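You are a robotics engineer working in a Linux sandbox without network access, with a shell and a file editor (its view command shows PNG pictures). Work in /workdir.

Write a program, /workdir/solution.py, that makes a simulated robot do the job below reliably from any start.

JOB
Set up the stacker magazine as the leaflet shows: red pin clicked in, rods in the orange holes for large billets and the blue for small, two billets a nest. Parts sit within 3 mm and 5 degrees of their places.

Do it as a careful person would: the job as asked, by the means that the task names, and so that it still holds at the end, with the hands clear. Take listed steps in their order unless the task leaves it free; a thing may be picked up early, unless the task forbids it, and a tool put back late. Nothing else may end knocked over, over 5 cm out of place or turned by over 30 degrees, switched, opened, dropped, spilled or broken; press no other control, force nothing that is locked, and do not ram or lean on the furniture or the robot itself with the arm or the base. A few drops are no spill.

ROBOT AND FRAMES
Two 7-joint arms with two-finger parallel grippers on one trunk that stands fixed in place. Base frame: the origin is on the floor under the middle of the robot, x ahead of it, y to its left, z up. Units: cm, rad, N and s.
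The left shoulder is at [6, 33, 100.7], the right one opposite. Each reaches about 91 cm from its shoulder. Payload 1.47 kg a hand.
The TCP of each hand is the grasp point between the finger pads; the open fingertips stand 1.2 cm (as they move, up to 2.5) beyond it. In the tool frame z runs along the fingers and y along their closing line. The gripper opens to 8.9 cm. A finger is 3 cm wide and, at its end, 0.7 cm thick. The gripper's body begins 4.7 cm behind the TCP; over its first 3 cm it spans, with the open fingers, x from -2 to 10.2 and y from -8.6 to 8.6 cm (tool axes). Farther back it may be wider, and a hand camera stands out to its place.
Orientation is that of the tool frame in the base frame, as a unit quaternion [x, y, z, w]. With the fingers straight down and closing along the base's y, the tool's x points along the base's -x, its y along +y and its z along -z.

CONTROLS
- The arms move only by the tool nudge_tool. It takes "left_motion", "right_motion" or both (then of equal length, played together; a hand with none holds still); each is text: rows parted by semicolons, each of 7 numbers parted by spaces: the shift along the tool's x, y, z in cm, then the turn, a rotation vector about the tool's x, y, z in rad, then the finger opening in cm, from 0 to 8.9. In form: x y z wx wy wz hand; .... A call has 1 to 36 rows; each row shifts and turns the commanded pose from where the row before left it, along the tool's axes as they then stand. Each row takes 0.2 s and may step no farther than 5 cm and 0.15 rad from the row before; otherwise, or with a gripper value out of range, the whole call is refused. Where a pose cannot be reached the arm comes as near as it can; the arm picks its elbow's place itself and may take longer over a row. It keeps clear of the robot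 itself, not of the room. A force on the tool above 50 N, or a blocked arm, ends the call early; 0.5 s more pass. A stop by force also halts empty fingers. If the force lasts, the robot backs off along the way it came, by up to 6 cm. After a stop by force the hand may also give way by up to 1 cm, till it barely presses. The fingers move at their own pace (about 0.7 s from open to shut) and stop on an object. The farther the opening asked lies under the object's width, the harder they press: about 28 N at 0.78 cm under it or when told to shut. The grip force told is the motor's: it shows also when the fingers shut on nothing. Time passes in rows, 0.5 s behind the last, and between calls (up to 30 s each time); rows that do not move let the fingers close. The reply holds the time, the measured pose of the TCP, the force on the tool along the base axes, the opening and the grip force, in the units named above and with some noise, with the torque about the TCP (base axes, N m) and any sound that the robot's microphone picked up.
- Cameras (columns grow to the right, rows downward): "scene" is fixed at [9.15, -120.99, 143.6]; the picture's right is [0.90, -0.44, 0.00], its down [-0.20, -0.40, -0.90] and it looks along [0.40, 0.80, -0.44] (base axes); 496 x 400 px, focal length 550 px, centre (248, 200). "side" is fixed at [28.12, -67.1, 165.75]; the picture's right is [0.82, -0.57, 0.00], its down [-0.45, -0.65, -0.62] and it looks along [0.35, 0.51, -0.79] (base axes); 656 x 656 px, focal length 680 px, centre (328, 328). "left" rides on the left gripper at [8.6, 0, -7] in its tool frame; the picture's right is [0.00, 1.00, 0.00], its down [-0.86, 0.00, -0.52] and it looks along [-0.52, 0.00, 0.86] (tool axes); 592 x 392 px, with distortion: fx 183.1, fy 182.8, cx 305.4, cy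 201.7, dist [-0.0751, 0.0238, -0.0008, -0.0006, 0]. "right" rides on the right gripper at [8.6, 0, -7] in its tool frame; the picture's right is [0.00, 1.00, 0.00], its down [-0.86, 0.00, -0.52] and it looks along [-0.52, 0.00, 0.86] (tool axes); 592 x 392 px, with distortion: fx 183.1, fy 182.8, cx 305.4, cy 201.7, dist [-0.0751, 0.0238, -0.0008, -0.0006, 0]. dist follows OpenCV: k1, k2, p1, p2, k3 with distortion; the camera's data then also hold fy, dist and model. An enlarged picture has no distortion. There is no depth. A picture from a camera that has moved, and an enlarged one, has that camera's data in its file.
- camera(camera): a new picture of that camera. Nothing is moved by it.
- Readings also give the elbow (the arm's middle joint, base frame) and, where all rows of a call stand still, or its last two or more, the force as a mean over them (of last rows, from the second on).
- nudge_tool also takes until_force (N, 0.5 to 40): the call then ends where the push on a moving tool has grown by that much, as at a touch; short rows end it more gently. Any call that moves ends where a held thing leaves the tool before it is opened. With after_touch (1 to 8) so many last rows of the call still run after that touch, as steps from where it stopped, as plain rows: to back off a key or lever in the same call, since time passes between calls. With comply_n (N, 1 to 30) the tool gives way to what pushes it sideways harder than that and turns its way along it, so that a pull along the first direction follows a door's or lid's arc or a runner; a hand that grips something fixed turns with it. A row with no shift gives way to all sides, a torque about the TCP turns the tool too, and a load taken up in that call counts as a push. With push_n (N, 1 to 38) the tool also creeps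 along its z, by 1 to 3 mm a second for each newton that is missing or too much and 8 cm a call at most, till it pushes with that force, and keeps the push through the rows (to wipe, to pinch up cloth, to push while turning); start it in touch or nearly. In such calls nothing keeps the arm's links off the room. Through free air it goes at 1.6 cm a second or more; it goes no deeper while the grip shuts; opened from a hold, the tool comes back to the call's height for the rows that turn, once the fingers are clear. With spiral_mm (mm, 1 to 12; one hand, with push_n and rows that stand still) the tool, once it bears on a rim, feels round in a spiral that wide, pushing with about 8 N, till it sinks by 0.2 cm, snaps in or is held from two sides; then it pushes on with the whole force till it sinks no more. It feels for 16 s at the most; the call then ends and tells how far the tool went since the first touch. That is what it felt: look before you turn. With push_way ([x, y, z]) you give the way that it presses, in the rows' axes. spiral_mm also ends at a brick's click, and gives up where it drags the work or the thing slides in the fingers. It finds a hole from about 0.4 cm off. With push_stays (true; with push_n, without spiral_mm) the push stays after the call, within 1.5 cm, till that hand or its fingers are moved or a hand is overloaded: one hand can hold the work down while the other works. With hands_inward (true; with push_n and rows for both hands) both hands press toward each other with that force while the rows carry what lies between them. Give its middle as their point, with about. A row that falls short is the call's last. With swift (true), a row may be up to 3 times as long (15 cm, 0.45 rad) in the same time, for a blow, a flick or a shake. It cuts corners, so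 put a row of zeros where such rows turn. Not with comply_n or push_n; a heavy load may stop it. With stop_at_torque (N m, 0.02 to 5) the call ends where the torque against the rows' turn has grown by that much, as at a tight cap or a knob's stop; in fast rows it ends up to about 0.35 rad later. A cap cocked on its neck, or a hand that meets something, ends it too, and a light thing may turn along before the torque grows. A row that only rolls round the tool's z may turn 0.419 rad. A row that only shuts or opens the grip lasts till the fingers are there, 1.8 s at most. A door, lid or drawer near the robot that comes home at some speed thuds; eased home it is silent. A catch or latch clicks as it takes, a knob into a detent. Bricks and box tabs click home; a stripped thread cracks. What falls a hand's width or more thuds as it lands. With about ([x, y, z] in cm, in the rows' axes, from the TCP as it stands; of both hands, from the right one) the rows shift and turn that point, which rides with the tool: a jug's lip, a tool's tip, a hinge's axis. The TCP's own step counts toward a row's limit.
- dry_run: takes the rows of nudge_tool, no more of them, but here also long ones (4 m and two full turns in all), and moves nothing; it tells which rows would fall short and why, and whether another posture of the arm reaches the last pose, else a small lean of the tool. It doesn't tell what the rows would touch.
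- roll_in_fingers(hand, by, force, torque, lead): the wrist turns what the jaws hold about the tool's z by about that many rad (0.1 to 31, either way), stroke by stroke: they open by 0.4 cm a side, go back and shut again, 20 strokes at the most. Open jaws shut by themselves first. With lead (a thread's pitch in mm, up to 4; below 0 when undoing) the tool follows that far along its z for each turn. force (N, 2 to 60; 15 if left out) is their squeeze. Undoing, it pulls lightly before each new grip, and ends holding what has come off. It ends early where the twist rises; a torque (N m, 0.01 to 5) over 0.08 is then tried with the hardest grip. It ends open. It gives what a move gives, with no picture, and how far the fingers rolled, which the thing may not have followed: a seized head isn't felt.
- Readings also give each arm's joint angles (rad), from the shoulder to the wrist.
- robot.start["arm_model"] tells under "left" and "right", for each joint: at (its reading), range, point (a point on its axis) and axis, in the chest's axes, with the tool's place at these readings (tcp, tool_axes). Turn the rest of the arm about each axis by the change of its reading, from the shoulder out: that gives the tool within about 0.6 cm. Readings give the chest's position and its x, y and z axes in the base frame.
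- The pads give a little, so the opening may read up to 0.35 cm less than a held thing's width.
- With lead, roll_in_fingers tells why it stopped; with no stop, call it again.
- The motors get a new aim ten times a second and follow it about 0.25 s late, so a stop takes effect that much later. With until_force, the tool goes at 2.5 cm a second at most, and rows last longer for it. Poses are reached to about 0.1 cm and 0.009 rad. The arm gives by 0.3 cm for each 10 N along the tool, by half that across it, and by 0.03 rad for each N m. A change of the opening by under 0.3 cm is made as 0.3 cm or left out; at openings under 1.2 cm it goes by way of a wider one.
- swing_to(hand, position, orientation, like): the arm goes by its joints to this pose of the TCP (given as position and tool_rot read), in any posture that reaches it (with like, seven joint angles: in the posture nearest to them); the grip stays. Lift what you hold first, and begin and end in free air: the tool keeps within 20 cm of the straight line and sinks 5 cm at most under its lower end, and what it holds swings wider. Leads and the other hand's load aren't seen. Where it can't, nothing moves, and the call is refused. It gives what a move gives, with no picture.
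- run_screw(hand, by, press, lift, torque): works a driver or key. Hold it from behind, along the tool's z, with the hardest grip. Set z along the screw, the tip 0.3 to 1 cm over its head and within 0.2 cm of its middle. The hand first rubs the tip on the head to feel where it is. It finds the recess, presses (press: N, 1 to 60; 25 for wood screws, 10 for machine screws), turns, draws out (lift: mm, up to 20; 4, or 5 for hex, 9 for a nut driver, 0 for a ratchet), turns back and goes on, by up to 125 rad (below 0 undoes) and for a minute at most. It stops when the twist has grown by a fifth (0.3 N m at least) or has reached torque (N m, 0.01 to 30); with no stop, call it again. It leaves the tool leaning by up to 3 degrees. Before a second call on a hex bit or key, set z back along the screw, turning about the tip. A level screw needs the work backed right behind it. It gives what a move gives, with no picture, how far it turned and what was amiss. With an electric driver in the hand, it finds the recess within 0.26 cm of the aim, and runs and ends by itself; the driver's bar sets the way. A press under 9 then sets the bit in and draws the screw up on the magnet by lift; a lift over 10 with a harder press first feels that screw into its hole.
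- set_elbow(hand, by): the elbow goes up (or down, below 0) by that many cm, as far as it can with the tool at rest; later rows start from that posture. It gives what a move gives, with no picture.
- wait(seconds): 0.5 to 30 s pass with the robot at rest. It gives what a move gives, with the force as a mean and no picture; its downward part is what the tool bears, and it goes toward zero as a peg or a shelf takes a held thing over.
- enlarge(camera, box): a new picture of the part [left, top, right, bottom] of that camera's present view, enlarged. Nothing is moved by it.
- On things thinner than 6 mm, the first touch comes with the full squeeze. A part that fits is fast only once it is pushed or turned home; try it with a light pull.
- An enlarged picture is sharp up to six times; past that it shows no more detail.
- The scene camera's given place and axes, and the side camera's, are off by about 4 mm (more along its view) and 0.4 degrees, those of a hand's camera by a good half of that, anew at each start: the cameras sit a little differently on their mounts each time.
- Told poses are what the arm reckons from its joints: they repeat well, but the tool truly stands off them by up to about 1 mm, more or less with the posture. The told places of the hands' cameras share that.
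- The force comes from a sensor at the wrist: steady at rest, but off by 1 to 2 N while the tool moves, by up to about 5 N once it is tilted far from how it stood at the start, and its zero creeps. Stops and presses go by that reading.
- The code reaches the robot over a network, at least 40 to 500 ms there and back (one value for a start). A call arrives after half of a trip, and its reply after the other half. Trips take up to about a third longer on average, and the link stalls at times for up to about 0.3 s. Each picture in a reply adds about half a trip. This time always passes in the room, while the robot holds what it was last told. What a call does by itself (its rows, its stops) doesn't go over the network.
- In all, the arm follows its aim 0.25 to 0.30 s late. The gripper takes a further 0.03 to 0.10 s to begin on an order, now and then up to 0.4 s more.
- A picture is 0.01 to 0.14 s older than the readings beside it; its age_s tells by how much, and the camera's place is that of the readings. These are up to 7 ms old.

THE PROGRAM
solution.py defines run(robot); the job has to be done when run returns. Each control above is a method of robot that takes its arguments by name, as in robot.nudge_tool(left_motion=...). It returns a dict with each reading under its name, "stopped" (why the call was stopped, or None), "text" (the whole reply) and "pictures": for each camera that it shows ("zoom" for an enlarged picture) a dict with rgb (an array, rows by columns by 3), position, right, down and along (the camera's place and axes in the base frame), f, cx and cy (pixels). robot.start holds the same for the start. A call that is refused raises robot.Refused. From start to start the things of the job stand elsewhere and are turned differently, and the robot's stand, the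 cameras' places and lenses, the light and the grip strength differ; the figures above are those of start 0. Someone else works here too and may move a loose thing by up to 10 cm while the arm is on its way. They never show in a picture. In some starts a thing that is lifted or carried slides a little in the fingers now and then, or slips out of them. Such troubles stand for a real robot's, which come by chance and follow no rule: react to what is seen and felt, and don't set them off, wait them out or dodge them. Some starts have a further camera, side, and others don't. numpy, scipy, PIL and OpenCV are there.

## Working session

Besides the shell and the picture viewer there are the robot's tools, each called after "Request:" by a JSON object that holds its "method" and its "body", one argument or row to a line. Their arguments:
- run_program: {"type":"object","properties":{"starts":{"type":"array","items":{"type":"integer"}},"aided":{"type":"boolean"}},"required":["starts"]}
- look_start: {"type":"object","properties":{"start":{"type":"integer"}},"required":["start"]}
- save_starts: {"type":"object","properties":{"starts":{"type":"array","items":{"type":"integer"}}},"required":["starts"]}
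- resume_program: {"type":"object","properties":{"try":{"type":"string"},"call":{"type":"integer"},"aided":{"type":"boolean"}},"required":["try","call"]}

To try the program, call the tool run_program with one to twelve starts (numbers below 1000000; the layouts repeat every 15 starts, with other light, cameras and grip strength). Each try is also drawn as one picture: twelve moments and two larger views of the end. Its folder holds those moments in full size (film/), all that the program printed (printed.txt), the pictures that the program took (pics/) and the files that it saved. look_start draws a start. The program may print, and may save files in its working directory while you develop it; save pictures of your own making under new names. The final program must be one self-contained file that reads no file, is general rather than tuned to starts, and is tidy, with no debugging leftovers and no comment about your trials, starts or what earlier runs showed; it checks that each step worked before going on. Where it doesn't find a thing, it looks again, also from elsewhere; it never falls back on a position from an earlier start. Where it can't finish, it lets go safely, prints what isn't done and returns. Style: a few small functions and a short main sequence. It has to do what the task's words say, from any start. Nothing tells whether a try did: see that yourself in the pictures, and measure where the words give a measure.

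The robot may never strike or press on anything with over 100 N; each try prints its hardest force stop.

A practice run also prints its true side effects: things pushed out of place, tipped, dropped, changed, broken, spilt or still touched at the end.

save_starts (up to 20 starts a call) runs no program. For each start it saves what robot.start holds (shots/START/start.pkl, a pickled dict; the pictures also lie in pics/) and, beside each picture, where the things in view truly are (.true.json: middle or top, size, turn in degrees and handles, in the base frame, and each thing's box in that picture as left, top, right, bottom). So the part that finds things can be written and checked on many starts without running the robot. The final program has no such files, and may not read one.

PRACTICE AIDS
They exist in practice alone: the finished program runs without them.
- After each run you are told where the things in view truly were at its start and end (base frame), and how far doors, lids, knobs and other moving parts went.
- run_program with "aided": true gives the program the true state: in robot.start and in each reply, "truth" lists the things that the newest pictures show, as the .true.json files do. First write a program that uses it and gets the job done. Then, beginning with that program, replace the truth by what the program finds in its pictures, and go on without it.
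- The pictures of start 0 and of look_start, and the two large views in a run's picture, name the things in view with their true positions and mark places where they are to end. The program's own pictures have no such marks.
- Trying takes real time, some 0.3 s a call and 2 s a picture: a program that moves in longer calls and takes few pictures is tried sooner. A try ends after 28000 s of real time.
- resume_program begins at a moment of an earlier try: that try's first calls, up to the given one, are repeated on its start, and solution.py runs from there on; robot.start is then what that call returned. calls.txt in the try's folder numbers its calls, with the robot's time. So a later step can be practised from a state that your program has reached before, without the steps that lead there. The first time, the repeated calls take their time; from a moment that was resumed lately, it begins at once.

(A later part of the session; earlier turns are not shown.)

Request:
{"method": "run_program", "body": {
  "starts": [412,413,414,415,416,417,418,419,420,421,422,423]
}}

```text
start 412: the program ran to its end; ended at 1047 s after 639 calls; force stops 0; side effects: none; picture: runs/039_start412/film.png
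truly, at the start (base frame, cm): guide rod middle [63.1, 48.6, 78.9], turned -90.0 degrees; guide rod middle [63.1, 44.0, 78.9], turned -90.0 degrees; guide rod middle [63.1, 39.4, 78.9], turned -90.0 degrees; guide rod middle [67.7, 48.6, 78.9], turned -90.0 degrees; guide rod middle [67.7, 44.0, 78.9], turned -90.0 degrees; guide rod middle [67.7, 39.4, 78.9], turned -90.0 degrees; guide rod middle [72.3, 48.6, 78.9], turned -90.0 degrees; guide rod middle [72.3, 44.0, 78.9], turned -90.0 degrees; guide rod middle [72.3, 39.4, 78.9], turned -90.0 degrees; guide rod middle [76.9, 48.6, 78.9], turned -90.0 degrees; guide rod middle [76.9, 44.0, 78.9], turned -90.0 degrees; guide rod middle [76.9, 39.4, 78.9], turned -90.0 degrees; large billet middle [79.2, -39.2, 76.0], turned 87.0 degrees; small billet middle [63.2, -22.8, 76.0], turned 29.0 degrees; large billet middle [68.0, -14.0, 76.0], turned -47.0 degrees; large billet middle [54.9, 12.4, 76.0], turned -15.0 degrees
truly, at the end (base frame, cm): guide rod middle [75.3, 0.0, 79.7], turned -104.0 degrees; guide rod middle [72.0, 3.4, 79.7], turned -101.0 degrees; guide rod middle [68.7, -0.1, 79.7], turned -128.0 degrees; guide rod middle [68.7, 23.0, 79.7], turned -87.0 degrees; guide rod middle [70.2, 9.7, 79.7], turned 34.0 degrees; guide rod middle [72.0, -3.3, 79.7], turned -127.0 degrees; guide rod middle [72.0, 26.3, 79.7], turned -87.0 degrees; guide rod middle [73.8, 9.7, 79.7], turned -79.0 degrees; guide rod middle [70.2, 13.2, 79.7], turned -98.0 degrees; guide rod middle [75.3, 23.0, 79.7], turned -89.0 degrees; guide rod middle [72.0, 19.7, 79.7], turned -96.0 degrees; guide rod middle [73.8, 13.2, 79.7], turned -113.0 degrees; large billet middle [72.0, -0.1, 83.2], turned 140.0 degrees; small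 billet middle [72.0, 11.4, 79.2], turned 69.0 degrees; large billet middle [72.1, 0.2, 79.2], turned -56.0 degrees; large billet middle [72.1, 23.1, 79.2], turned -37.0 degrees
Looking again: the left hand was stopped on its way
Looking again: the fingers missed a rod
Looking again: the fingers missed a rod
Looking again: a small billet was lost in lifting

start 413: the program ran to its end; ended at 782 s after 525 calls; force stops 0; side effects: none; picture: runs/039_start413/film.png
truly, at the start (base frame, cm): guide rod middle [63.1, 18.6, 78.9], turned -90.0 degrees; guide rod middle [63.1, 14.0, 78.9], turned -90.0 degrees; guide rod middle [63.1, 9.4, 78.9], turned -90.0 degrees; guide rod middle [67.7, 18.6, 78.9], turned -90.0 degrees; guide rod middle [67.7, 14.0, 78.9], turned -90.0 degrees; guide rod middle [67.7, 9.4, 78.9], turned -90.0 degrees; guide rod middle [72.3, 18.6, 78.9], turned -90.0 degrees; guide rod middle [72.3, 14.0, 78.9], turned -90.0 degrees; guide rod middle [72.3, 9.4, 78.9], turned -90.0 degrees; guide rod middle [76.9, 18.6, 78.9], turned -90.0 degrees; guide rod middle [76.9, 14.0, 78.9], turned -90.0 degrees; guide rod middle [76.9, 9.4, 78.9], turned -90.0 degrees; large billet middle [75.1, -53.4, 76.0], turned 14.0 degrees; small billet middle [65.8, -61.5, 76.0], turned -157.0 degrees; large billet middle [91.2, -44.9, 76.0], turned -176.0 degrees; large billet middle [61.2, -49.5, 76.0], turned 27.0 degrees
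truly, at the end (base frame, cm): guide rod middle [72.0, -33.4, 79.7], turned -123.0 degrees; guide rod middle [72.0, -26.7, 79.7], turned -135.0 degrees; guide rod middle [75.3, -30.0, 79.7], turned -149.0 degrees; guide rod middle [68.7, -30.0, 79.7], turned -124.0 degrees; guide rod middle [70.2, -20.3, 79.7], turned -105.0 degrees; guide rod middle [73.8, -20.3, 79.7], turned -23.0 degrees; guide rod middle [72.0, -10.4, 79.7], turned -112.0 degrees; guide rod middle [70.2, -16.8, 79.7], turned -105.0 degrees; guide rod middle [73.7, -16.8, 79.7], turned -90.0 degrees; guide rod middle [75.3, -7.0, 79.7], turned -113.0 degrees; guide rod middle [72.0, -3.7, 79.7], turned -110.0 degrees; guide rod middle [68.6, -7.0, 79.7], turned -113.0 degrees; large billet middle [72.1, -30.0, 79.2], turned 82.0 degrees; small billet middle [72.0, -18.5, 83.2], turned -130.0 degrees; large billet middle [72.0, -30.2, 83.2], turned -124.0 degrees; large billet middle [72.0, -7.0, 83.2], turned 87.0 degrees

start 414: the program ran to its end; ended at 835 s after 563 calls; force stops 0; side effects: none; picture: runs/039_start414/film.png
truly, at the start (base frame, cm): guide rod middle [63.1, 28.6, 78.9], turned -90.0 degrees; guide rod middle [63.1, 24.0, 78.9], turned -90.0 degrees; guide rod middle [63.1, 19.4, 78.9], turned -90.0 degrees; guide rod middle [67.7, 28.6, 78.9], turned -90.0 degrees; guide rod middle [67.7, 24.0, 78.9], turned -90.0 degrees; guide rod middle [67.7, 19.4, 78.9], turned -90.0 degrees; guide rod middle [72.3, 28.6, 78.9], turned -90.0 degrees; guide rod middle [72.3, 24.0, 78.9], turned -90.0 degrees; guide rod middle [72.3, 19.4, 78.9], turned -90.0 degrees; guide rod middle [76.9, 28.6, 78.9], turned -90.0 degrees; guide rod middle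 [76.9, 24.0, 78.9], turned -90.0 degrees; guide rod middle [76.9, 19.4, 78.9], turned -90.0 degrees; large billet middle [75.9, -41.3, 76.0], turned 119.0 degrees; small billet middle [77.7, -59.9, 76.0], turned 115.0 degrees; large billet middle [55.6, -35.3, 76.0], turned 175.0 degrees; large billet middle [85.3, -40.3, 76.0], turned 75.0 degrees
truly, at the end (base frame, cm): guide rod middle [75.3, -20.0, 79.7], turned -112.0 degrees; guide rod middle [72.0, -16.7, 79.7], turned -124.0 degrees; guide rod middle [72.0, -23.4, 79.7], turned -110.0 degrees; guide rod middle [73.8, -6.8, 79.7], turned -113.0 degrees; guide rod middle [70.2, -10.3, 79.7], turned -88.0 degrees; guide rod middle [68.7, -20.0, 79.7], turned -113.0 degrees; guide rod middle [72.0, 6.3, 79.7], turned -102.0 degrees; guide rod middle [73.8, -10.3, 79.7], turned -90.0 degrees; guide rod middle [70.2, -6.8, 79.7], turned -75.0 degrees; guide rod middle [75.3, 2.9, 79.7], turned -105.0 degrees; guide rod middle [72.0, -0.3, 79.7], turned -112.0 degrees; guide rod middle [68.7, 3.0, 79.7], turned -103.0 degrees; large billet middle [71.9, 3.0, 79.2], turned 167.0 degrees; small billet middle [71.9, -8.5, 83.2], turned 146.0 degrees; large billet middle [71.9, -20.0, 79.2], turned -147.0 degrees; large billet middle [71.9, -20.0, 83.2], turned 128.0 degrees
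Looking again: a small billet was lost in lifting

start 415: the program ran to its end; ended at 826 s after 503 calls; force stops 0; side effects: none; picture: runs/039_start415/film.png
truly, at the start (base frame, cm): guide rod middle [63.1, 28.6, 78.9], turned -90.0 degrees; guide rod middle [63.1, 24.0, 78.9], turned -90.0 degrees; guide rod middle [63.1, 19.4, 78.9], turned -90.0 degrees; guide rod middle [67.7, 28.6, 78.9], turned -90.0 degrees; guide rod middle [67.7, 24.0, 78.9], turned -90.0 degrees; guide rod middle [67.7, 19.4, 78.9], turned -90.0 degrees; guide rod middle [72.3, 28.6, 78.9], turned -90.0 degrees; guide rod middle [72.3, 24.0, 78.9], turned -90.0 degrees; guide rod middle [72.3, 19.4, 78.9], turned -90.0 degrees; guide rod middle [76.9, 28.6, 78.9], turned -90.0 degrees; guide rod middle [76.9, 24.0, 78.9], turned -90.0 degrees; guide rod middle [76.9, 19.4, 78.9], turned -90.0 degrees; large billet middle [56.6, -20.0, 76.0], turned -178.0 degrees; small billet middle [76.1, -52.7, 76.0], turned 62.0 degrees; large billet middle [83.9, -41.2, 76.0], turned 2.0 degrees; large billet middle [61.9, -56.4, 76.0], turned 105.0 degrees
truly, at the end (base frame, cm): guide rod middle [73.8, -10.3, 79.7], turned -90.0 degrees; guide rod middle [75.3, -20.1, 79.7], turned -112.0 degrees; guide rod middle [72.0, -23.4, 79.7], turned -127.0 degrees; guide rod middle [70.2, -6.8, 79.7], turned -83.0 degrees; guide rod middle [72.0, -16.7, 79.7], turned -90.0 degrees; guide rod middle [68.7, -20.0, 79.7], turned -113.0 degrees; guide rod middle [72.0, -0.3, 79.7], turned -114.0 degrees; guide rod middle [73.8, -6.8, 79.7], turned -113.0 degrees; guide rod middle [70.2, -10.4, 79.7], turned -90.0 degrees; guide rod middle [75.3, 2.9, 79.7],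 turned -105.0 degrees; guide rod middle [72.0, 6.3, 79.7], turned -105.0 degrees; guide rod middle [68.7, 3.0, 79.7], turned -104.0 degrees; large billet middle [72.0, 3.0, 83.2], turned -147.0 degrees; small billet middle [72.0, -8.5, 79.2], turned 80.0 degrees; large billet middle [71.9, -20.1, 83.2], turned 56.0 degrees; large billet middle [71.9, -20.1, 79.2], turned 167.0 degrees

start 416: the program ran to its end; ended at 1028 s after 548 calls; force stops 0; side effects: none; picture: runs/039_start416/film.png
truly, at the start (base frame, cm): guide rod middle [63.1, 28.6, 78.9], turned -90.0 degrees; guide rod middle [63.1, 24.0, 78.9], turned -90.0 degrees; guide rod middle [63.1, 19.4, 78.9], turned -90.0 degrees; guide rod middle [67.7, 28.6, 78.9], turned -90.0 degrees; guide rod middle [67.7, 24.0, 78.9], turned -90.0 degrees; guide rod middle [67.7, 19.4, 78.9], turned -90.0 degrees; guide rod middle [72.3, 28.6, 78.9], turned -90.0 degrees; guide rod middle [72.3, 24.0, 78.9], turned -90.0 degrees; guide rod middle [72.3, 19.4, 78.9], turned -90.0 degrees; guide rod middle [76.9, 28.6, 78.9], turned -90.0 degrees; guide rod middle [76.9, 24.0, 78.9], turned -90.0 degrees; guide rod middle [76.9, 19.4, 78.9], turned -90.0 degrees; large billet middle [72.1, -35.2, 76.0], turned 87.0 degrees; small billet middle [58.6, -44.5, 76.0], turned 9.0 degrees; large billet middle [61.2, -52.8, 76.0], turned 70.0 degrees; large billet middle [84.6, -54.4, 76.0], turned -79.0 degrees
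truly, at the end (base frame, cm): guide rod middle [73.8, -10.3, 79.7], turned -90.0 degrees; guide rod middle [75.3, -20.0, 79.7], turned -111.0 degrees; guide rod middle [72.0, -23.4, 79.7], turned -109.0 degrees; guide rod middle [70.2, -6.8, 79.7], turned -78.0 degrees; guide rod middle [72.0, -16.7, 79.7], turned -90.0 degrees; guide rod middle [68.7, -20.0, 79.7], turned -113.0 degrees; guide rod middle [72.0, -0.3, 79.7], turned -112.0 degrees; guide rod middle [73.8, -6.8, 79.7], turned -124.0 degrees; guide rod middle [70.2, -10.3, 79.7], turned -83.0 degrees; guide rod middle [75.3, 3.0, 79.7], turned -98.0 degrees; guide rod middle [72.0, 6.3, 79.7], turned -105.0 degrees; guide rod middle [68.7, 3.0, 79.7], turned -106.0 degrees; large billet middle [71.9, 2.9, 79.2], turned 146.0 degrees; small billet middle [72.0, -8.5, 83.2], turned 23.0 degrees; large billet middle [72.2, -20.0, 79.2], turned 141.0 degrees; large billet middle [72.1, -20.1, 83.2], turned -18.0 degrees
Looking again: a large billet has been moved

start 417: the program ran to its end; ended at 778 s after 480 calls; force stops 0; side effects: none; picture: runs/039_start417/film.png
truly, at the start (base frame, cm): guide rod middle [63.1, 38.6, 78.9], turned -90.0 degrees; guide rod middle [63.1, 34.0, 78.9], turned -90.0 degrees; guide rod middle [63.1, 29.4, 78.9], turned -90.0 degrees; guide rod middle [67.7, 38.6, 78.9], turned -90.0 degrees; guide rod middle [67.7, 34.0, 78.9], turned -90.0 degrees; guide rod middle [67.7, 29.4, 78.9], turned -90.0 degrees; guide rod middle [72.3, 38.6, 78.9], turned -90.0 degrees; guide rod middle [72.3, 34.0, 78.9], turned -90.0 degrees; guide rod middle [72.3, 29.4, 78.9], turned -90.0 degrees; guide rod middle [76.9, 38.6, 78.9], turned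 -90.0 degrees; guide rod middle [76.9, 34.0, 78.9], turned -90.0 degrees; guide rod middle [76.9, 29.4, 78.9], turned -90.0 degrees; large billet middle [74.4, -36.6, 76.0], turned -109.0 degrees; small billet middle [88.6, -27.0, 76.0], turned -49.0 degrees; large billet middle [86.2, -3.5, 76.0], turned 138.0 degrees; large billet middle [49.5, -30.3, 76.0], turned 94.0 degrees
truly, at the end (base frame, cm): guide rod middle [70.2, 3.2, 79.7], turned -82.0 degrees; guide rod middle [72.0, -13.4, 79.7], turned -124.0 degrees; guide rod middle [68.7, -10.1, 79.7], turned -127.0 degrees; guide rod middle [73.8, -0.3, 79.7], turned -83.0 degrees; guide rod middle [70.2, -0.3, 79.7], turned -82.0 degrees; guide rod middle [72.0, -6.7, 79.7], turned -122.0 degrees; guide rod middle [72.0, 16.3, 79.7], turned -97.0 degrees; guide rod middle [73.8, 3.2, 79.7], turned -101.0 degrees; guide rod middle [75.3, -10.0, 79.7], turned -124.0 degrees; guide rod middle [75.3, 13.0, 79.7], turned -103.0 degrees; guide rod middle [72.0, 9.6, 79.7], turned -103.0 degrees; guide rod middle [68.7, 13.0, 79.7], turned -105.0 degrees; large billet middle [72.1, 13.0, 83.2], turned -63.0 degrees; small billet middle [72.0, 1.3, 83.2], turned -57.0 degrees; large billet middle [72.0, -10.2, 83.2], turned 167.0 degrees; large billet middle [72.1, -10.0, 79.2], turned 103.0 degrees

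start 418: the program ran to its end; ended at 1106 s after 614 calls; force stops 0; side effects: none; picture: runs/039_start418/film.png
truly, at the start (base frame, cm): guide rod middle [63.1, 23.6, 78.9], turned -90.0 degrees; guide rod middle [63.1, 19.0, 78.9], turned -90.0 degrees; guide rod middle [63.1, 14.4, 78.9], turned -90.0 degrees; guide rod middle [67.7, 23.6, 78.9], turned -90.0 degrees; guide rod middle [67.7, 19.0, 78.9], turned -90.0 degrees; guide rod middle [67.7, 14.4, 78.9], turned -90.0 degrees; guide rod middle [72.3, 23.6, 78.9], turned -90.0 degrees; guide rod middle [72.3, 19.0, 78.9], turned -90.0 degrees; guide rod middle [72.3, 14.4, 78.9], turned -90.0 degrees; guide rod middle [76.9, 23.6, 78.9], turned -90.0 degrees; guide rod middle [76.9, 19.0, 78.9], turned -90.0 degrees; guide rod middle [76.9, 14.4, 78.9], turned -90.0 degrees; large billet middle [84.3, -42.8, 76.0], turned -78.0 degrees; small billet middle [56.2, -21.8, 76.0], turned 51.0 degrees; large billet middle [56.2, -40.1, 76.0], turned 173.0 degrees; large billet middle [71.7, -42.8, 76.0], turned 121.0 degrees
truly, at the end (base frame, cm): guide rod middle [72.0, -21.7, 79.7], turned -119.0 degrees; guide rod middle [72.0, -28.4, 79.7], turned -119.0 degrees; guide rod middle [75.3, -25.0, 79.7], turned -135.0 degrees; guide rod middle [70.2, -11.7, 79.7], turned -97.0 degrees; guide rod middle [68.6, -25.0, 79.7], turned -121.0 degrees; guide rod middle [73.8, -15.3, 79.7], turned -30.0 degrees; guide rod middle [72.0, -5.4, 79.7], turned -111.0 degrees; guide rod middle [73.8, -11.8, 79.7], turned -112.0 degrees; guide rod middle [70.2, -15.3, 79.7], turned -83.0 degrees; guide rod middle [75.4, -2.0, 79.7], turned -111.0 degrees; guide rod middle [72.0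, 1.3, 79.7], turned -99.0 degrees; guide rod middle [68.7, -2.0, 79.7], turned -113.0 degrees; large billet middle [72.2, -2.0, 79.2], turned -30.0 degrees; small billet middle [72.0, -13.7, 83.2], turned 33.0 degrees; large billet middle [71.9, -25.2, 79.2], turned -136.0 degrees; large billet middle [72.0, -2.0, 83.2], turned 172.0 degrees
Looking again: a rod does not sit in its place
Looking again: a large billet has been moved

start 419: the program ran to its end; ended at 819 s after 521 calls; force stops 0; side effects: none; picture: runs/039_start419/film.png
truly, at the start (base frame, cm): guide rod middle [63.1, 33.6, 78.9], turned -90.0 degrees; guide rod middle [63.1, 29.0, 78.9], turned -90.0 degrees; guide rod middle [63.1, 24.4, 78.9], turned -90.0 degrees; guide rod middle [67.7, 33.6, 78.9], turned -90.0 degrees; guide rod middle [67.7, 29.0, 78.9], turned -90.0 degrees; guide rod middle [67.7, 24.4, 78.9], turned -90.0 degrees; guide rod middle [72.3, 33.6, 78.9], turned -90.0 degrees; guide rod middle [72.3, 29.0, 78.9], turned -90.0 degrees; guide rod middle [72.3, 24.4, 78.9], turned -90.0 degrees; guide rod middle [76.9, 33.6, 78.9], turned -90.0 degrees; guide rod middle [76.9, 29.0, 78.9], turned -90.0 degrees; guide rod middle [76.9, 24.4, 78.9], turned -90.0 degrees; large billet middle [61.4, -28.6, 76.0], turned 88.0 degrees; small billet middle [53.0, -35.5, 76.0], turned 5.0 degrees; large billet middle [67.5, -38.2, 76.0], turned -89.0 degrees; large billet middle [71.3, -47.5, 76.0], turned 111.0 degrees
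truly, at the end (base frame, cm): guide rod middle [70.2, -1.7, 79.7], turned -82.0 degrees; guide rod middle [75.3, -15.0, 79.7], turned -127.0 degrees; guide rod middle [72.0, -18.4, 79.7], turned -120.0 degrees; guide rod middle [73.7, -5.3, 79.7], turned -79.0 degrees; guide rod middle [72.0, -11.7, 79.7], turned -120.0 degrees; guide rod middle [68.7, -15.0, 79.7], turned -124.0 degrees; guide rod middle [72.0, 4.6, 79.7], turned -105.0 degrees; guide rod middle [73.8, -1.8, 79.7], turned -112.0 degrees; guide rod middle [70.2, -5.3, 79.7], turned -82.0 degrees; guide rod middle [75.3, 8.0, 79.7], turned -106.0 degrees; guide rod middle [72.0, 11.3, 79.7], turned -98.0 degrees; guide rod middle [68.7, 8.0, 79.7], turned -101.0 degrees; large billet middle [71.8, 7.9, 79.2], turned 125.0 degrees; small billet middle [72.0, -3.5, 83.2], turned 9.0 degrees; large billet middle [71.9, -15.1, 83.2], turned -35.0 degrees; large billet middle [72.0, 8.0, 83.2], turned 169.0 degrees
Looking again: a pin has been moved
Looking again: a rod was lost in lifting

start 420: the program ran to its end; ended at 871 s after 558 calls; force stops 0; side effects: none; picture: runs/039_start420/film.png
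truly, at the start (base frame, cm): guide rod middle [63.1, 28.6, 78.9], turned -90.0 degrees; guide rod middle [63.1, 24.0, 78.9], turned -90.0 degrees; guide rod middle [63.1, 19.4, 78.9], turned -90.0 degrees; guide rod middle [67.7, 28.6, 78.9], turned -90.0 degrees; guide rod middle [67.7, 24.0, 78.9], turned -90.0 degrees; guide rod middle [67.7, 19.4, 78.9], turned -90.0 degrees; guide rod middle [72.3, 28.6, 78.9], turned -90.0 degrees; guide rod middle [72.3, 24.0, 78.9], turned -90.0 degrees; guide rod middle [72.3, 19.4, 78.9], turned -90.0 degrees; guide rod middle [76.9, 28.6, 78.9], turned -90.0 degrees; guide rod middle [76.9, 24.0, 78.9], turned -90.0 degrees; guide rod middle [76.9, 19.4, 78.9], turned -90.0 degrees; large billet middle [67.5, -35.6, 76.0], turned -75.0 degrees; small billet middle [64.2, -55.1, 76.0], turned -129.0 degrees; large billet middle [84.5, -39.7, 76.0], turned -73.0 degrees; large billet middle [54.8, -40.1, 76.0], turned 82.0 degrees
truly, at the end (base frame, cm): guide rod middle [73.8, -10.3, 79.7], turned -90.0 degrees; guide rod middle [72.0, -16.7, 79.7], turned -120.0 degrees; guide rod middle [75.3, -20.0, 79.7], turned -128.0 degrees; guide rod middle [70.2, -6.8, 79.7], turned -83.0 degrees; guide rod middle [68.7, -20.0, 79.7], turned -120.0 degrees; guide rod middle [72.0, -23.3, 79.7], turned -142.0 degrees; guide rod middle [72.0, -0.4, 79.7], turned -112.0 degrees; guide rod middle [73.8, -6.8, 79.7], turned -113.0 degrees; guide rod middle [70.2, -10.3, 79.7], turned -83.0 degrees; guide rod middle [75.3, 2.9, 79.7], turned -105.0 degrees; guide rod middle [72.0, 6.3, 79.7], turned -105.0 degrees; guide rod middle [68.7, 3.0, 79.7], turned -105.0 degrees; large billet middle [72.1, -20.1, 79.2], turned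 -33.0 degrees; small billet middle [71.9, -8.5, 79.2], turned -100.0 degrees; large billet middle [71.9, -20.0, 83.2], turned -20.0 degrees; large billet middle [71.8, 2.8, 79.2], turned 135.0 degrees

start 421: the program ran to its end; ended at 859 s after 545 calls; force stops 0; side effects: none; picture: runs/039_start421/film.png
truly, at the start (base frame, cm): guide rod middle [63.1, 28.6, 78.9], turned -90.0 degrees; guide rod middle [63.1, 24.0, 78.9], turned -90.0 degrees; guide rod middle [63.1, 19.4, 78.9], turned -90.0 degrees; guide rod middle [67.7, 28.6, 78.9], turned -90.0 degrees; guide rod middle [67.7, 24.0, 78.9], turned -90.0 degrees; guide rod middle [67.7, 19.4, 78.9], turned -90.0 degrees; guide rod middle [72.3, 28.6, 78.9], turned -90.0 degrees; guide rod middle [72.3, 24.0, 78.9], turned -90.0 degrees; guide rod middle [72.3, 19.4, 78.9], turned -90.0 degrees; guide rod middle [76.9, 28.6, 78.9], turned -90.0 degrees; guide rod middle [76.9, 24.0, 78.9], turned -90.0 degrees; guide rod middle [76.9, 19.4, 78.9], turned -90.0 degrees; large billet middle [83.4, -45.8, 76.0], turned 48.0 degrees; small billet middle [72.1, -52.2, 76.0], turned 49.0 degrees; large billet middle [55.2, -19.1, 76.0], turned -25.0 degrees; large billet middle [69.0, -42.0, 76.0], turned -150.0 degrees
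truly, at the end (base frame, cm): guide rod middle [73.8, -10.3, 79.7], turned -90.0 degrees; guide rod middle [75.3, -20.0, 79.7], turned -113.0 degrees; guide rod middle [72.0, -23.3, 79.7], turned -120.0 degrees; guide rod middle [70.2, -6.8, 79.7], turned -81.0 degrees; guide rod middle [72.0, -16.7, 79.7], turned -90.0 degrees; guide rod middle [68.7, -20.0, 79.7], turned -116.0 degrees; guide rod middle [72.0, -0.4, 79.7], turned -109.0 degrees; guide rod middle [73.8, -6.7, 79.7], turned -112.0 degrees; guide rod middle [70.2, -10.3, 79.7], turned -90.0 degrees; guide rod middle [75.3, 3.0, 79.7], turned -104.0 degrees; guide rod middle [72.0, 6.3, 79.7], turned -104.0 degrees; guide rod middle [68.7, 3.0, 79.7], turned -106.0 degrees; large billet middle [71.9, -19.9, 79.2], turned 101.0 degrees; small billet middle [71.8, -8.5, 79.2], turned 53.0 degrees; large billet middle [72.1, 3.0, 79.2], turned 8.0 degrees; large billet middle [72.0, 3.0, 83.2], turned -92.0 degrees
Looking again: a large billet has been moved

start 422: the program ran to its end; ended at 776 s after 512 calls; force stops 0; side effects: none; picture: runs/039_start422/film.png
truly, at the start (base frame, cm): guide rod middle [63.1, 33.6, 78.9], turned -90.0 degrees; guide rod middle [63.1, 29.0, 78.9], turned -90.0 degrees; guide rod middle [63.1, 24.4, 78.9], turned -90.0 degrees; guide rod middle [67.7, 33.6, 78.9], turned -90.0 degrees; guide rod middle [67.7, 29.0, 78.9], turned -90.0 degrees; guide rod middle [67.7, 24.4, 78.9], turned -90.0 degrees; guide rod middle [72.3, 33.6, 78.9], turned -90.0 degrees; guide rod middle [72.3, 29.0, 78.9], turned -90.0 degrees; guide rod middle [72.3, 24.4, 78.9], turned -90.0 degrees; guide rod middle [76.9, 33.6, 78.9], turned -90.0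 degrees; guide rod middle [76.9, 29.0, 78.9], turned -90.0 degrees; guide rod middle [76.9, 24.4, 78.9], turned -90.0 degrees; large billet middle [55.2, -16.5, 76.0], turned 19.0 degrees; small billet middle [81.3, -24.1, 76.0], turned -168.0 degrees; large billet middle [83.8, -10.9, 76.0], turned 143.0 degrees; large billet middle [69.1, -46.4, 76.0], turned -138.0 degrees
truly, at the end (base frame, cm): guide rod middle [70.2, -5.3, 79.7], turned -82.0 degrees; guide rod middle [75.3, -15.0, 79.7], turned -124.0 degrees; guide rod middle [72.0, -18.4, 79.7], turned -122.0 degrees; guide rod middle [73.8, -1.8, 79.7], turned -113.0 degrees; guide rod middle [72.0, -11.7, 79.7], turned -122.0 degrees; guide rod middle [68.6, -15.0, 79.7], turned -124.0 degrees; guide rod middle [72.0, 4.6, 79.7], turned -105.0 degrees; guide rod middle [73.8, -5.3, 79.7], turned -91.0 degrees; guide rod middle [70.2, -1.8, 79.7], turned -81.0 degrees; guide rod middle [75.3, 8.0, 79.7], turned -106.0 degrees; guide rod middle [72.0, 11.3, 79.7], turned -101.0 degrees; guide rod middle [68.7, 8.0, 79.7], turned -101.0 degrees; large billet middle [71.8, -15.0, 79.2], turned 13.0 degrees; small billet middle [72.0, -3.7, 83.2], turned -152.0 degrees; large billet middle [72.0, -15.1, 83.2], turned -171.0 degrees; large billet middle [71.9, 8.0, 79.2], turned -79.0 degrees

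start 423: the program ran to its end; ended at 1034 s after 674 calls; force stops 0; side effects: none; picture: runs/039_start423/film.png
truly, at the start (base frame, cm): guide rod middle [63.1, 28.6, 78.9], turned -90.0 degrees; guide rod middle [63.1, 24.0, 78.9], turned -90.0 degrees; guide rod middle [63.1, 19.4, 78.9], turned -90.0 degrees; guide rod middle [67.7, 28.6, 78.9], turned -90.0 degrees; guide rod middle [67.7, 24.0, 78.9], turned -90.0 degrees; guide rod middle [67.7, 19.4, 78.9], turned -90.0 degrees; guide rod middle [72.3, 28.6, 78.9], turned -90.0 degrees; guide rod middle [72.3, 24.0, 78.9], turned -90.0 degrees; guide rod middle [72.3, 19.4, 78.9], turned -90.0 degrees; guide rod middle [76.9, 28.6, 78.9], turned -90.0 degrees; guide rod middle [76.9, 24.0, 78.9], turned -90.0 degrees; guide rod middle [76.9, 19.4, 78.9], turned -90.0 degrees; large billet middle [54.8, -42.2, 76.0], turned -126.0 degrees; small billet middle [83.9, -43.2, 76.0], turned -121.0 degrees; large billet middle [55.9, -25.5, 76.0], turned 178.0 degrees; large billet middle [68.6, -56.2, 76.0], turned 156.0 degrees
truly, at the end (base frame, cm): guide rod middle [73.8, -10.3, 79.7], turned -90.0 degrees; guide rod middle [75.3, -20.0, 79.7], turned -121.0 degrees; guide rod middle [72.0, -23.4, 79.7], turned -124.0 degrees; guide rod middle [73.8, -6.7, 79.7], turned -112.0 degrees; guide rod middle [72.0, -16.7, 79.7], turned -96.0 degrees; guide rod middle [68.7, -20.0, 79.7], turned -113.0 degrees; guide rod middle [72.0, -0.4, 79.7], turned -112.0 degrees; guide rod middle [70.2, -6.8, 79.7], turned -81.0 degrees; guide rod middle [70.2, -10.3, 79.7], turned -89.0 degrees; guide rod middle [75.4, 3.0, 79.7], turned 11.0 degrees; guide rod middle [72.0,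 6.3, 79.7], turned -106.0 degrees; guide rod middle [68.7, 2.9, 79.7], turned -105.0 degrees; large billet middle [72.0, 2.9, 83.2], turned -75.0 degrees; small billet middle [72.0, -8.4, 83.2], turned -114.0 degrees; large billet middle [72.1, -20.0, 79.2], turned -144.0 degrees; large billet middle [72.0, -20.1, 83.2], turned -136.0 degrees
Looking again: a rod was lost in lifting
Looking again: a rod does not sit in its place
```

```bash
cd /workdir && cmp solution.py tmp/solution_v10_final.py && echo same; ls runs | tail -15; cat runs/039_start412/printed.txt; cat runs/039_start412/calls.txt | cut -c1-220 | head -120
```

```text
same
036_start411
037_start411
038_start411
039_start412
039_start413
039_start414
039_start415
039_start416
039_start417
039_start418
039_start419
039_start420
039_start421
039_start422
039_start423
Looking again: the left hand was stopped on its way
Looking again: the fingers missed a rod
Looking again: the fingers missed a rod
Looking again: a small billet was lost in lifting
1 3.8 s swing_to
2 6.2 s swing_to
3 8.2 s swing_to
4 8.3 s enlarge
5 10.1 s swing_to
6 12.2 s swing_to
7 13.4 s swing_to
8 13.5 s enlarge
9 18.0 s swing_to
10 20.1 s swing_to
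11 20.2 s enlarge
12 22.7 s swing_to
13 24.4 s swing_to
14 24.4 s enlarge
15 26.3 s swing_to
16 28.0 s swing_to
17 28.1 s enlarge
18 31.2 s nudge_tool
19 33.2 s swing_to
20 34.9 s swing_to
21 37.5 s swing_to
22 37.6 s enlarge
23 39.4 s swing_to
24 41.0 s swing_to
25 41.2 s enlarge
26 42.9 s swing_to
27 44.7 s swing_to
28 44.7 s enlarge
29 48.7 s nudge_tool
30 51.1 s swing_to
31 51.2 s enlarge
32 53.7 s swing_to
33 53.7 s enlarge
34 55.9 s swing_to
35 57.1 s swing_to
36 59.3 s swing_to
37 60.7 s swing_to
38 60.8 s enlarge
39 62.3 s swing_to
40 62.4 s enlarge
41 73.1 s swing_to
42 76.0 s swing_to
43 76.8 s nudge_tool
44 76.9 s enlarge
45 79.1 s swing_to
46 80.3 s swing_to
47 81.5 s swing_to
48 82.8 s swing_to
49 83.6 s nudge_tool
50 83.7 s enlarge
51 85.6 s swing_to
52 86.7 s swing_to
53 87.8 s swing_to
54 88.9 s swing_to
55 89.7 s nudge_tool
56 89.8 s enlarge
57 96.2 s swing_to
58 96.3 s enlarge
59 106.0 s nudge_tool
60 106.1 s enlarge
61 109.0 s nudge_tool
62 110.7 s nudge_tool
63 112.7 s nudge_tool
64 114.2 s swing_to
65 115.2 s nudge_tool
66 120.5 s nudge_tool
67 121.5 s nudge_tool
68 123.0 s nudge_tool
69 125.9 s swing_to
70 126.9 s nudge_tool
71 127.0 s enlarge
72 128.8 s swing_to
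73 132.3 s nudge_tool
74 132.4 s enlarge
75 135.3 s nudge_tool
76 136.3 s nudge_tool
77 137.9 s nudge_tool
78 139.4 s swing_to
79 140.9 s swing_to
80 142.3 s swing_to
81 143.7 s swing_to
82 144.5 s nudge_tool
83 144.6 s enlarge
84 145.9 s nudge_tool
85 149.8 s nudge_tool
86 151.4 s nudge_tool
87 154.3 s nudge_tool
88 155.6 s nudge_tool
89 156.8 s nudge_tool
90 158.0 s nudge_tool
91 159.2 s nudge_tool
92 160.4 s nudge_tool
93 161.6 s nudge_tool
94 162.8 s nudge_tool
95 164.0 s nudge_tool
96 165.4 s nudge_tool
97 166.2 s nudge_tool
98 167.2 s nudge_tool
99 168.8 s nudge_tool
100 171.5 s swing_to
101 172.8 s swing_to
102 174.1 s swing_to
103 175.1 s nudge_tool
104 175.2 s enlarge
105 177.6 s nudge_tool
106 177.7 s enlarge
107 180.2 s nudge_tool
108 181.4 s nudge_tool
109 183.0 s nudge_tool
110 184.5 s swing_to
111 185.3 s nudge_tool
112 185.3 s enlarge
113 186.6 s nudge_tool
114 190.6 s nudge_tool
115 192.7 s nudge_tool
116 194.1 s nudge_tool
117 195.4 s nudge_tool
118 195.5 s enlarge
119 198.2 s swing_to
120 199.2 s nudge_tool
```

```bash
cd /workdir && python dev/ends.py 039 && ls -la tmp/ends.png; cat dev/ends.py
```

```text
-rw-r--r-- 1 agent agent 1812862 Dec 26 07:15 tmp/ends.png
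from PIL import Image, ImageDraw
import glob,sys
runs=sorted(glob.glob(f'/workdir/runs/{sys.argv[1]}_*'))
out=Image.new('RGB',(4*420,3*330))
for i,r in enumerate(runs):
    im=Image.open(sorted(glob.glob(r+'/film/*.png'))[-1]).convert('RGB'); W,H=im.size
    c=im.crop((int(W*.22),int(H*.22),int(W*.92),int(H*.9))).resize((420,330),Image.LANCZOS)
    ImageDraw.Draw(c).text((4,4),r[-3:],fill=(255,255,0)); out.paste(c,((i%4)*420,(i//4)*330))
out.save('/workdir/tmp/ends.png')
```

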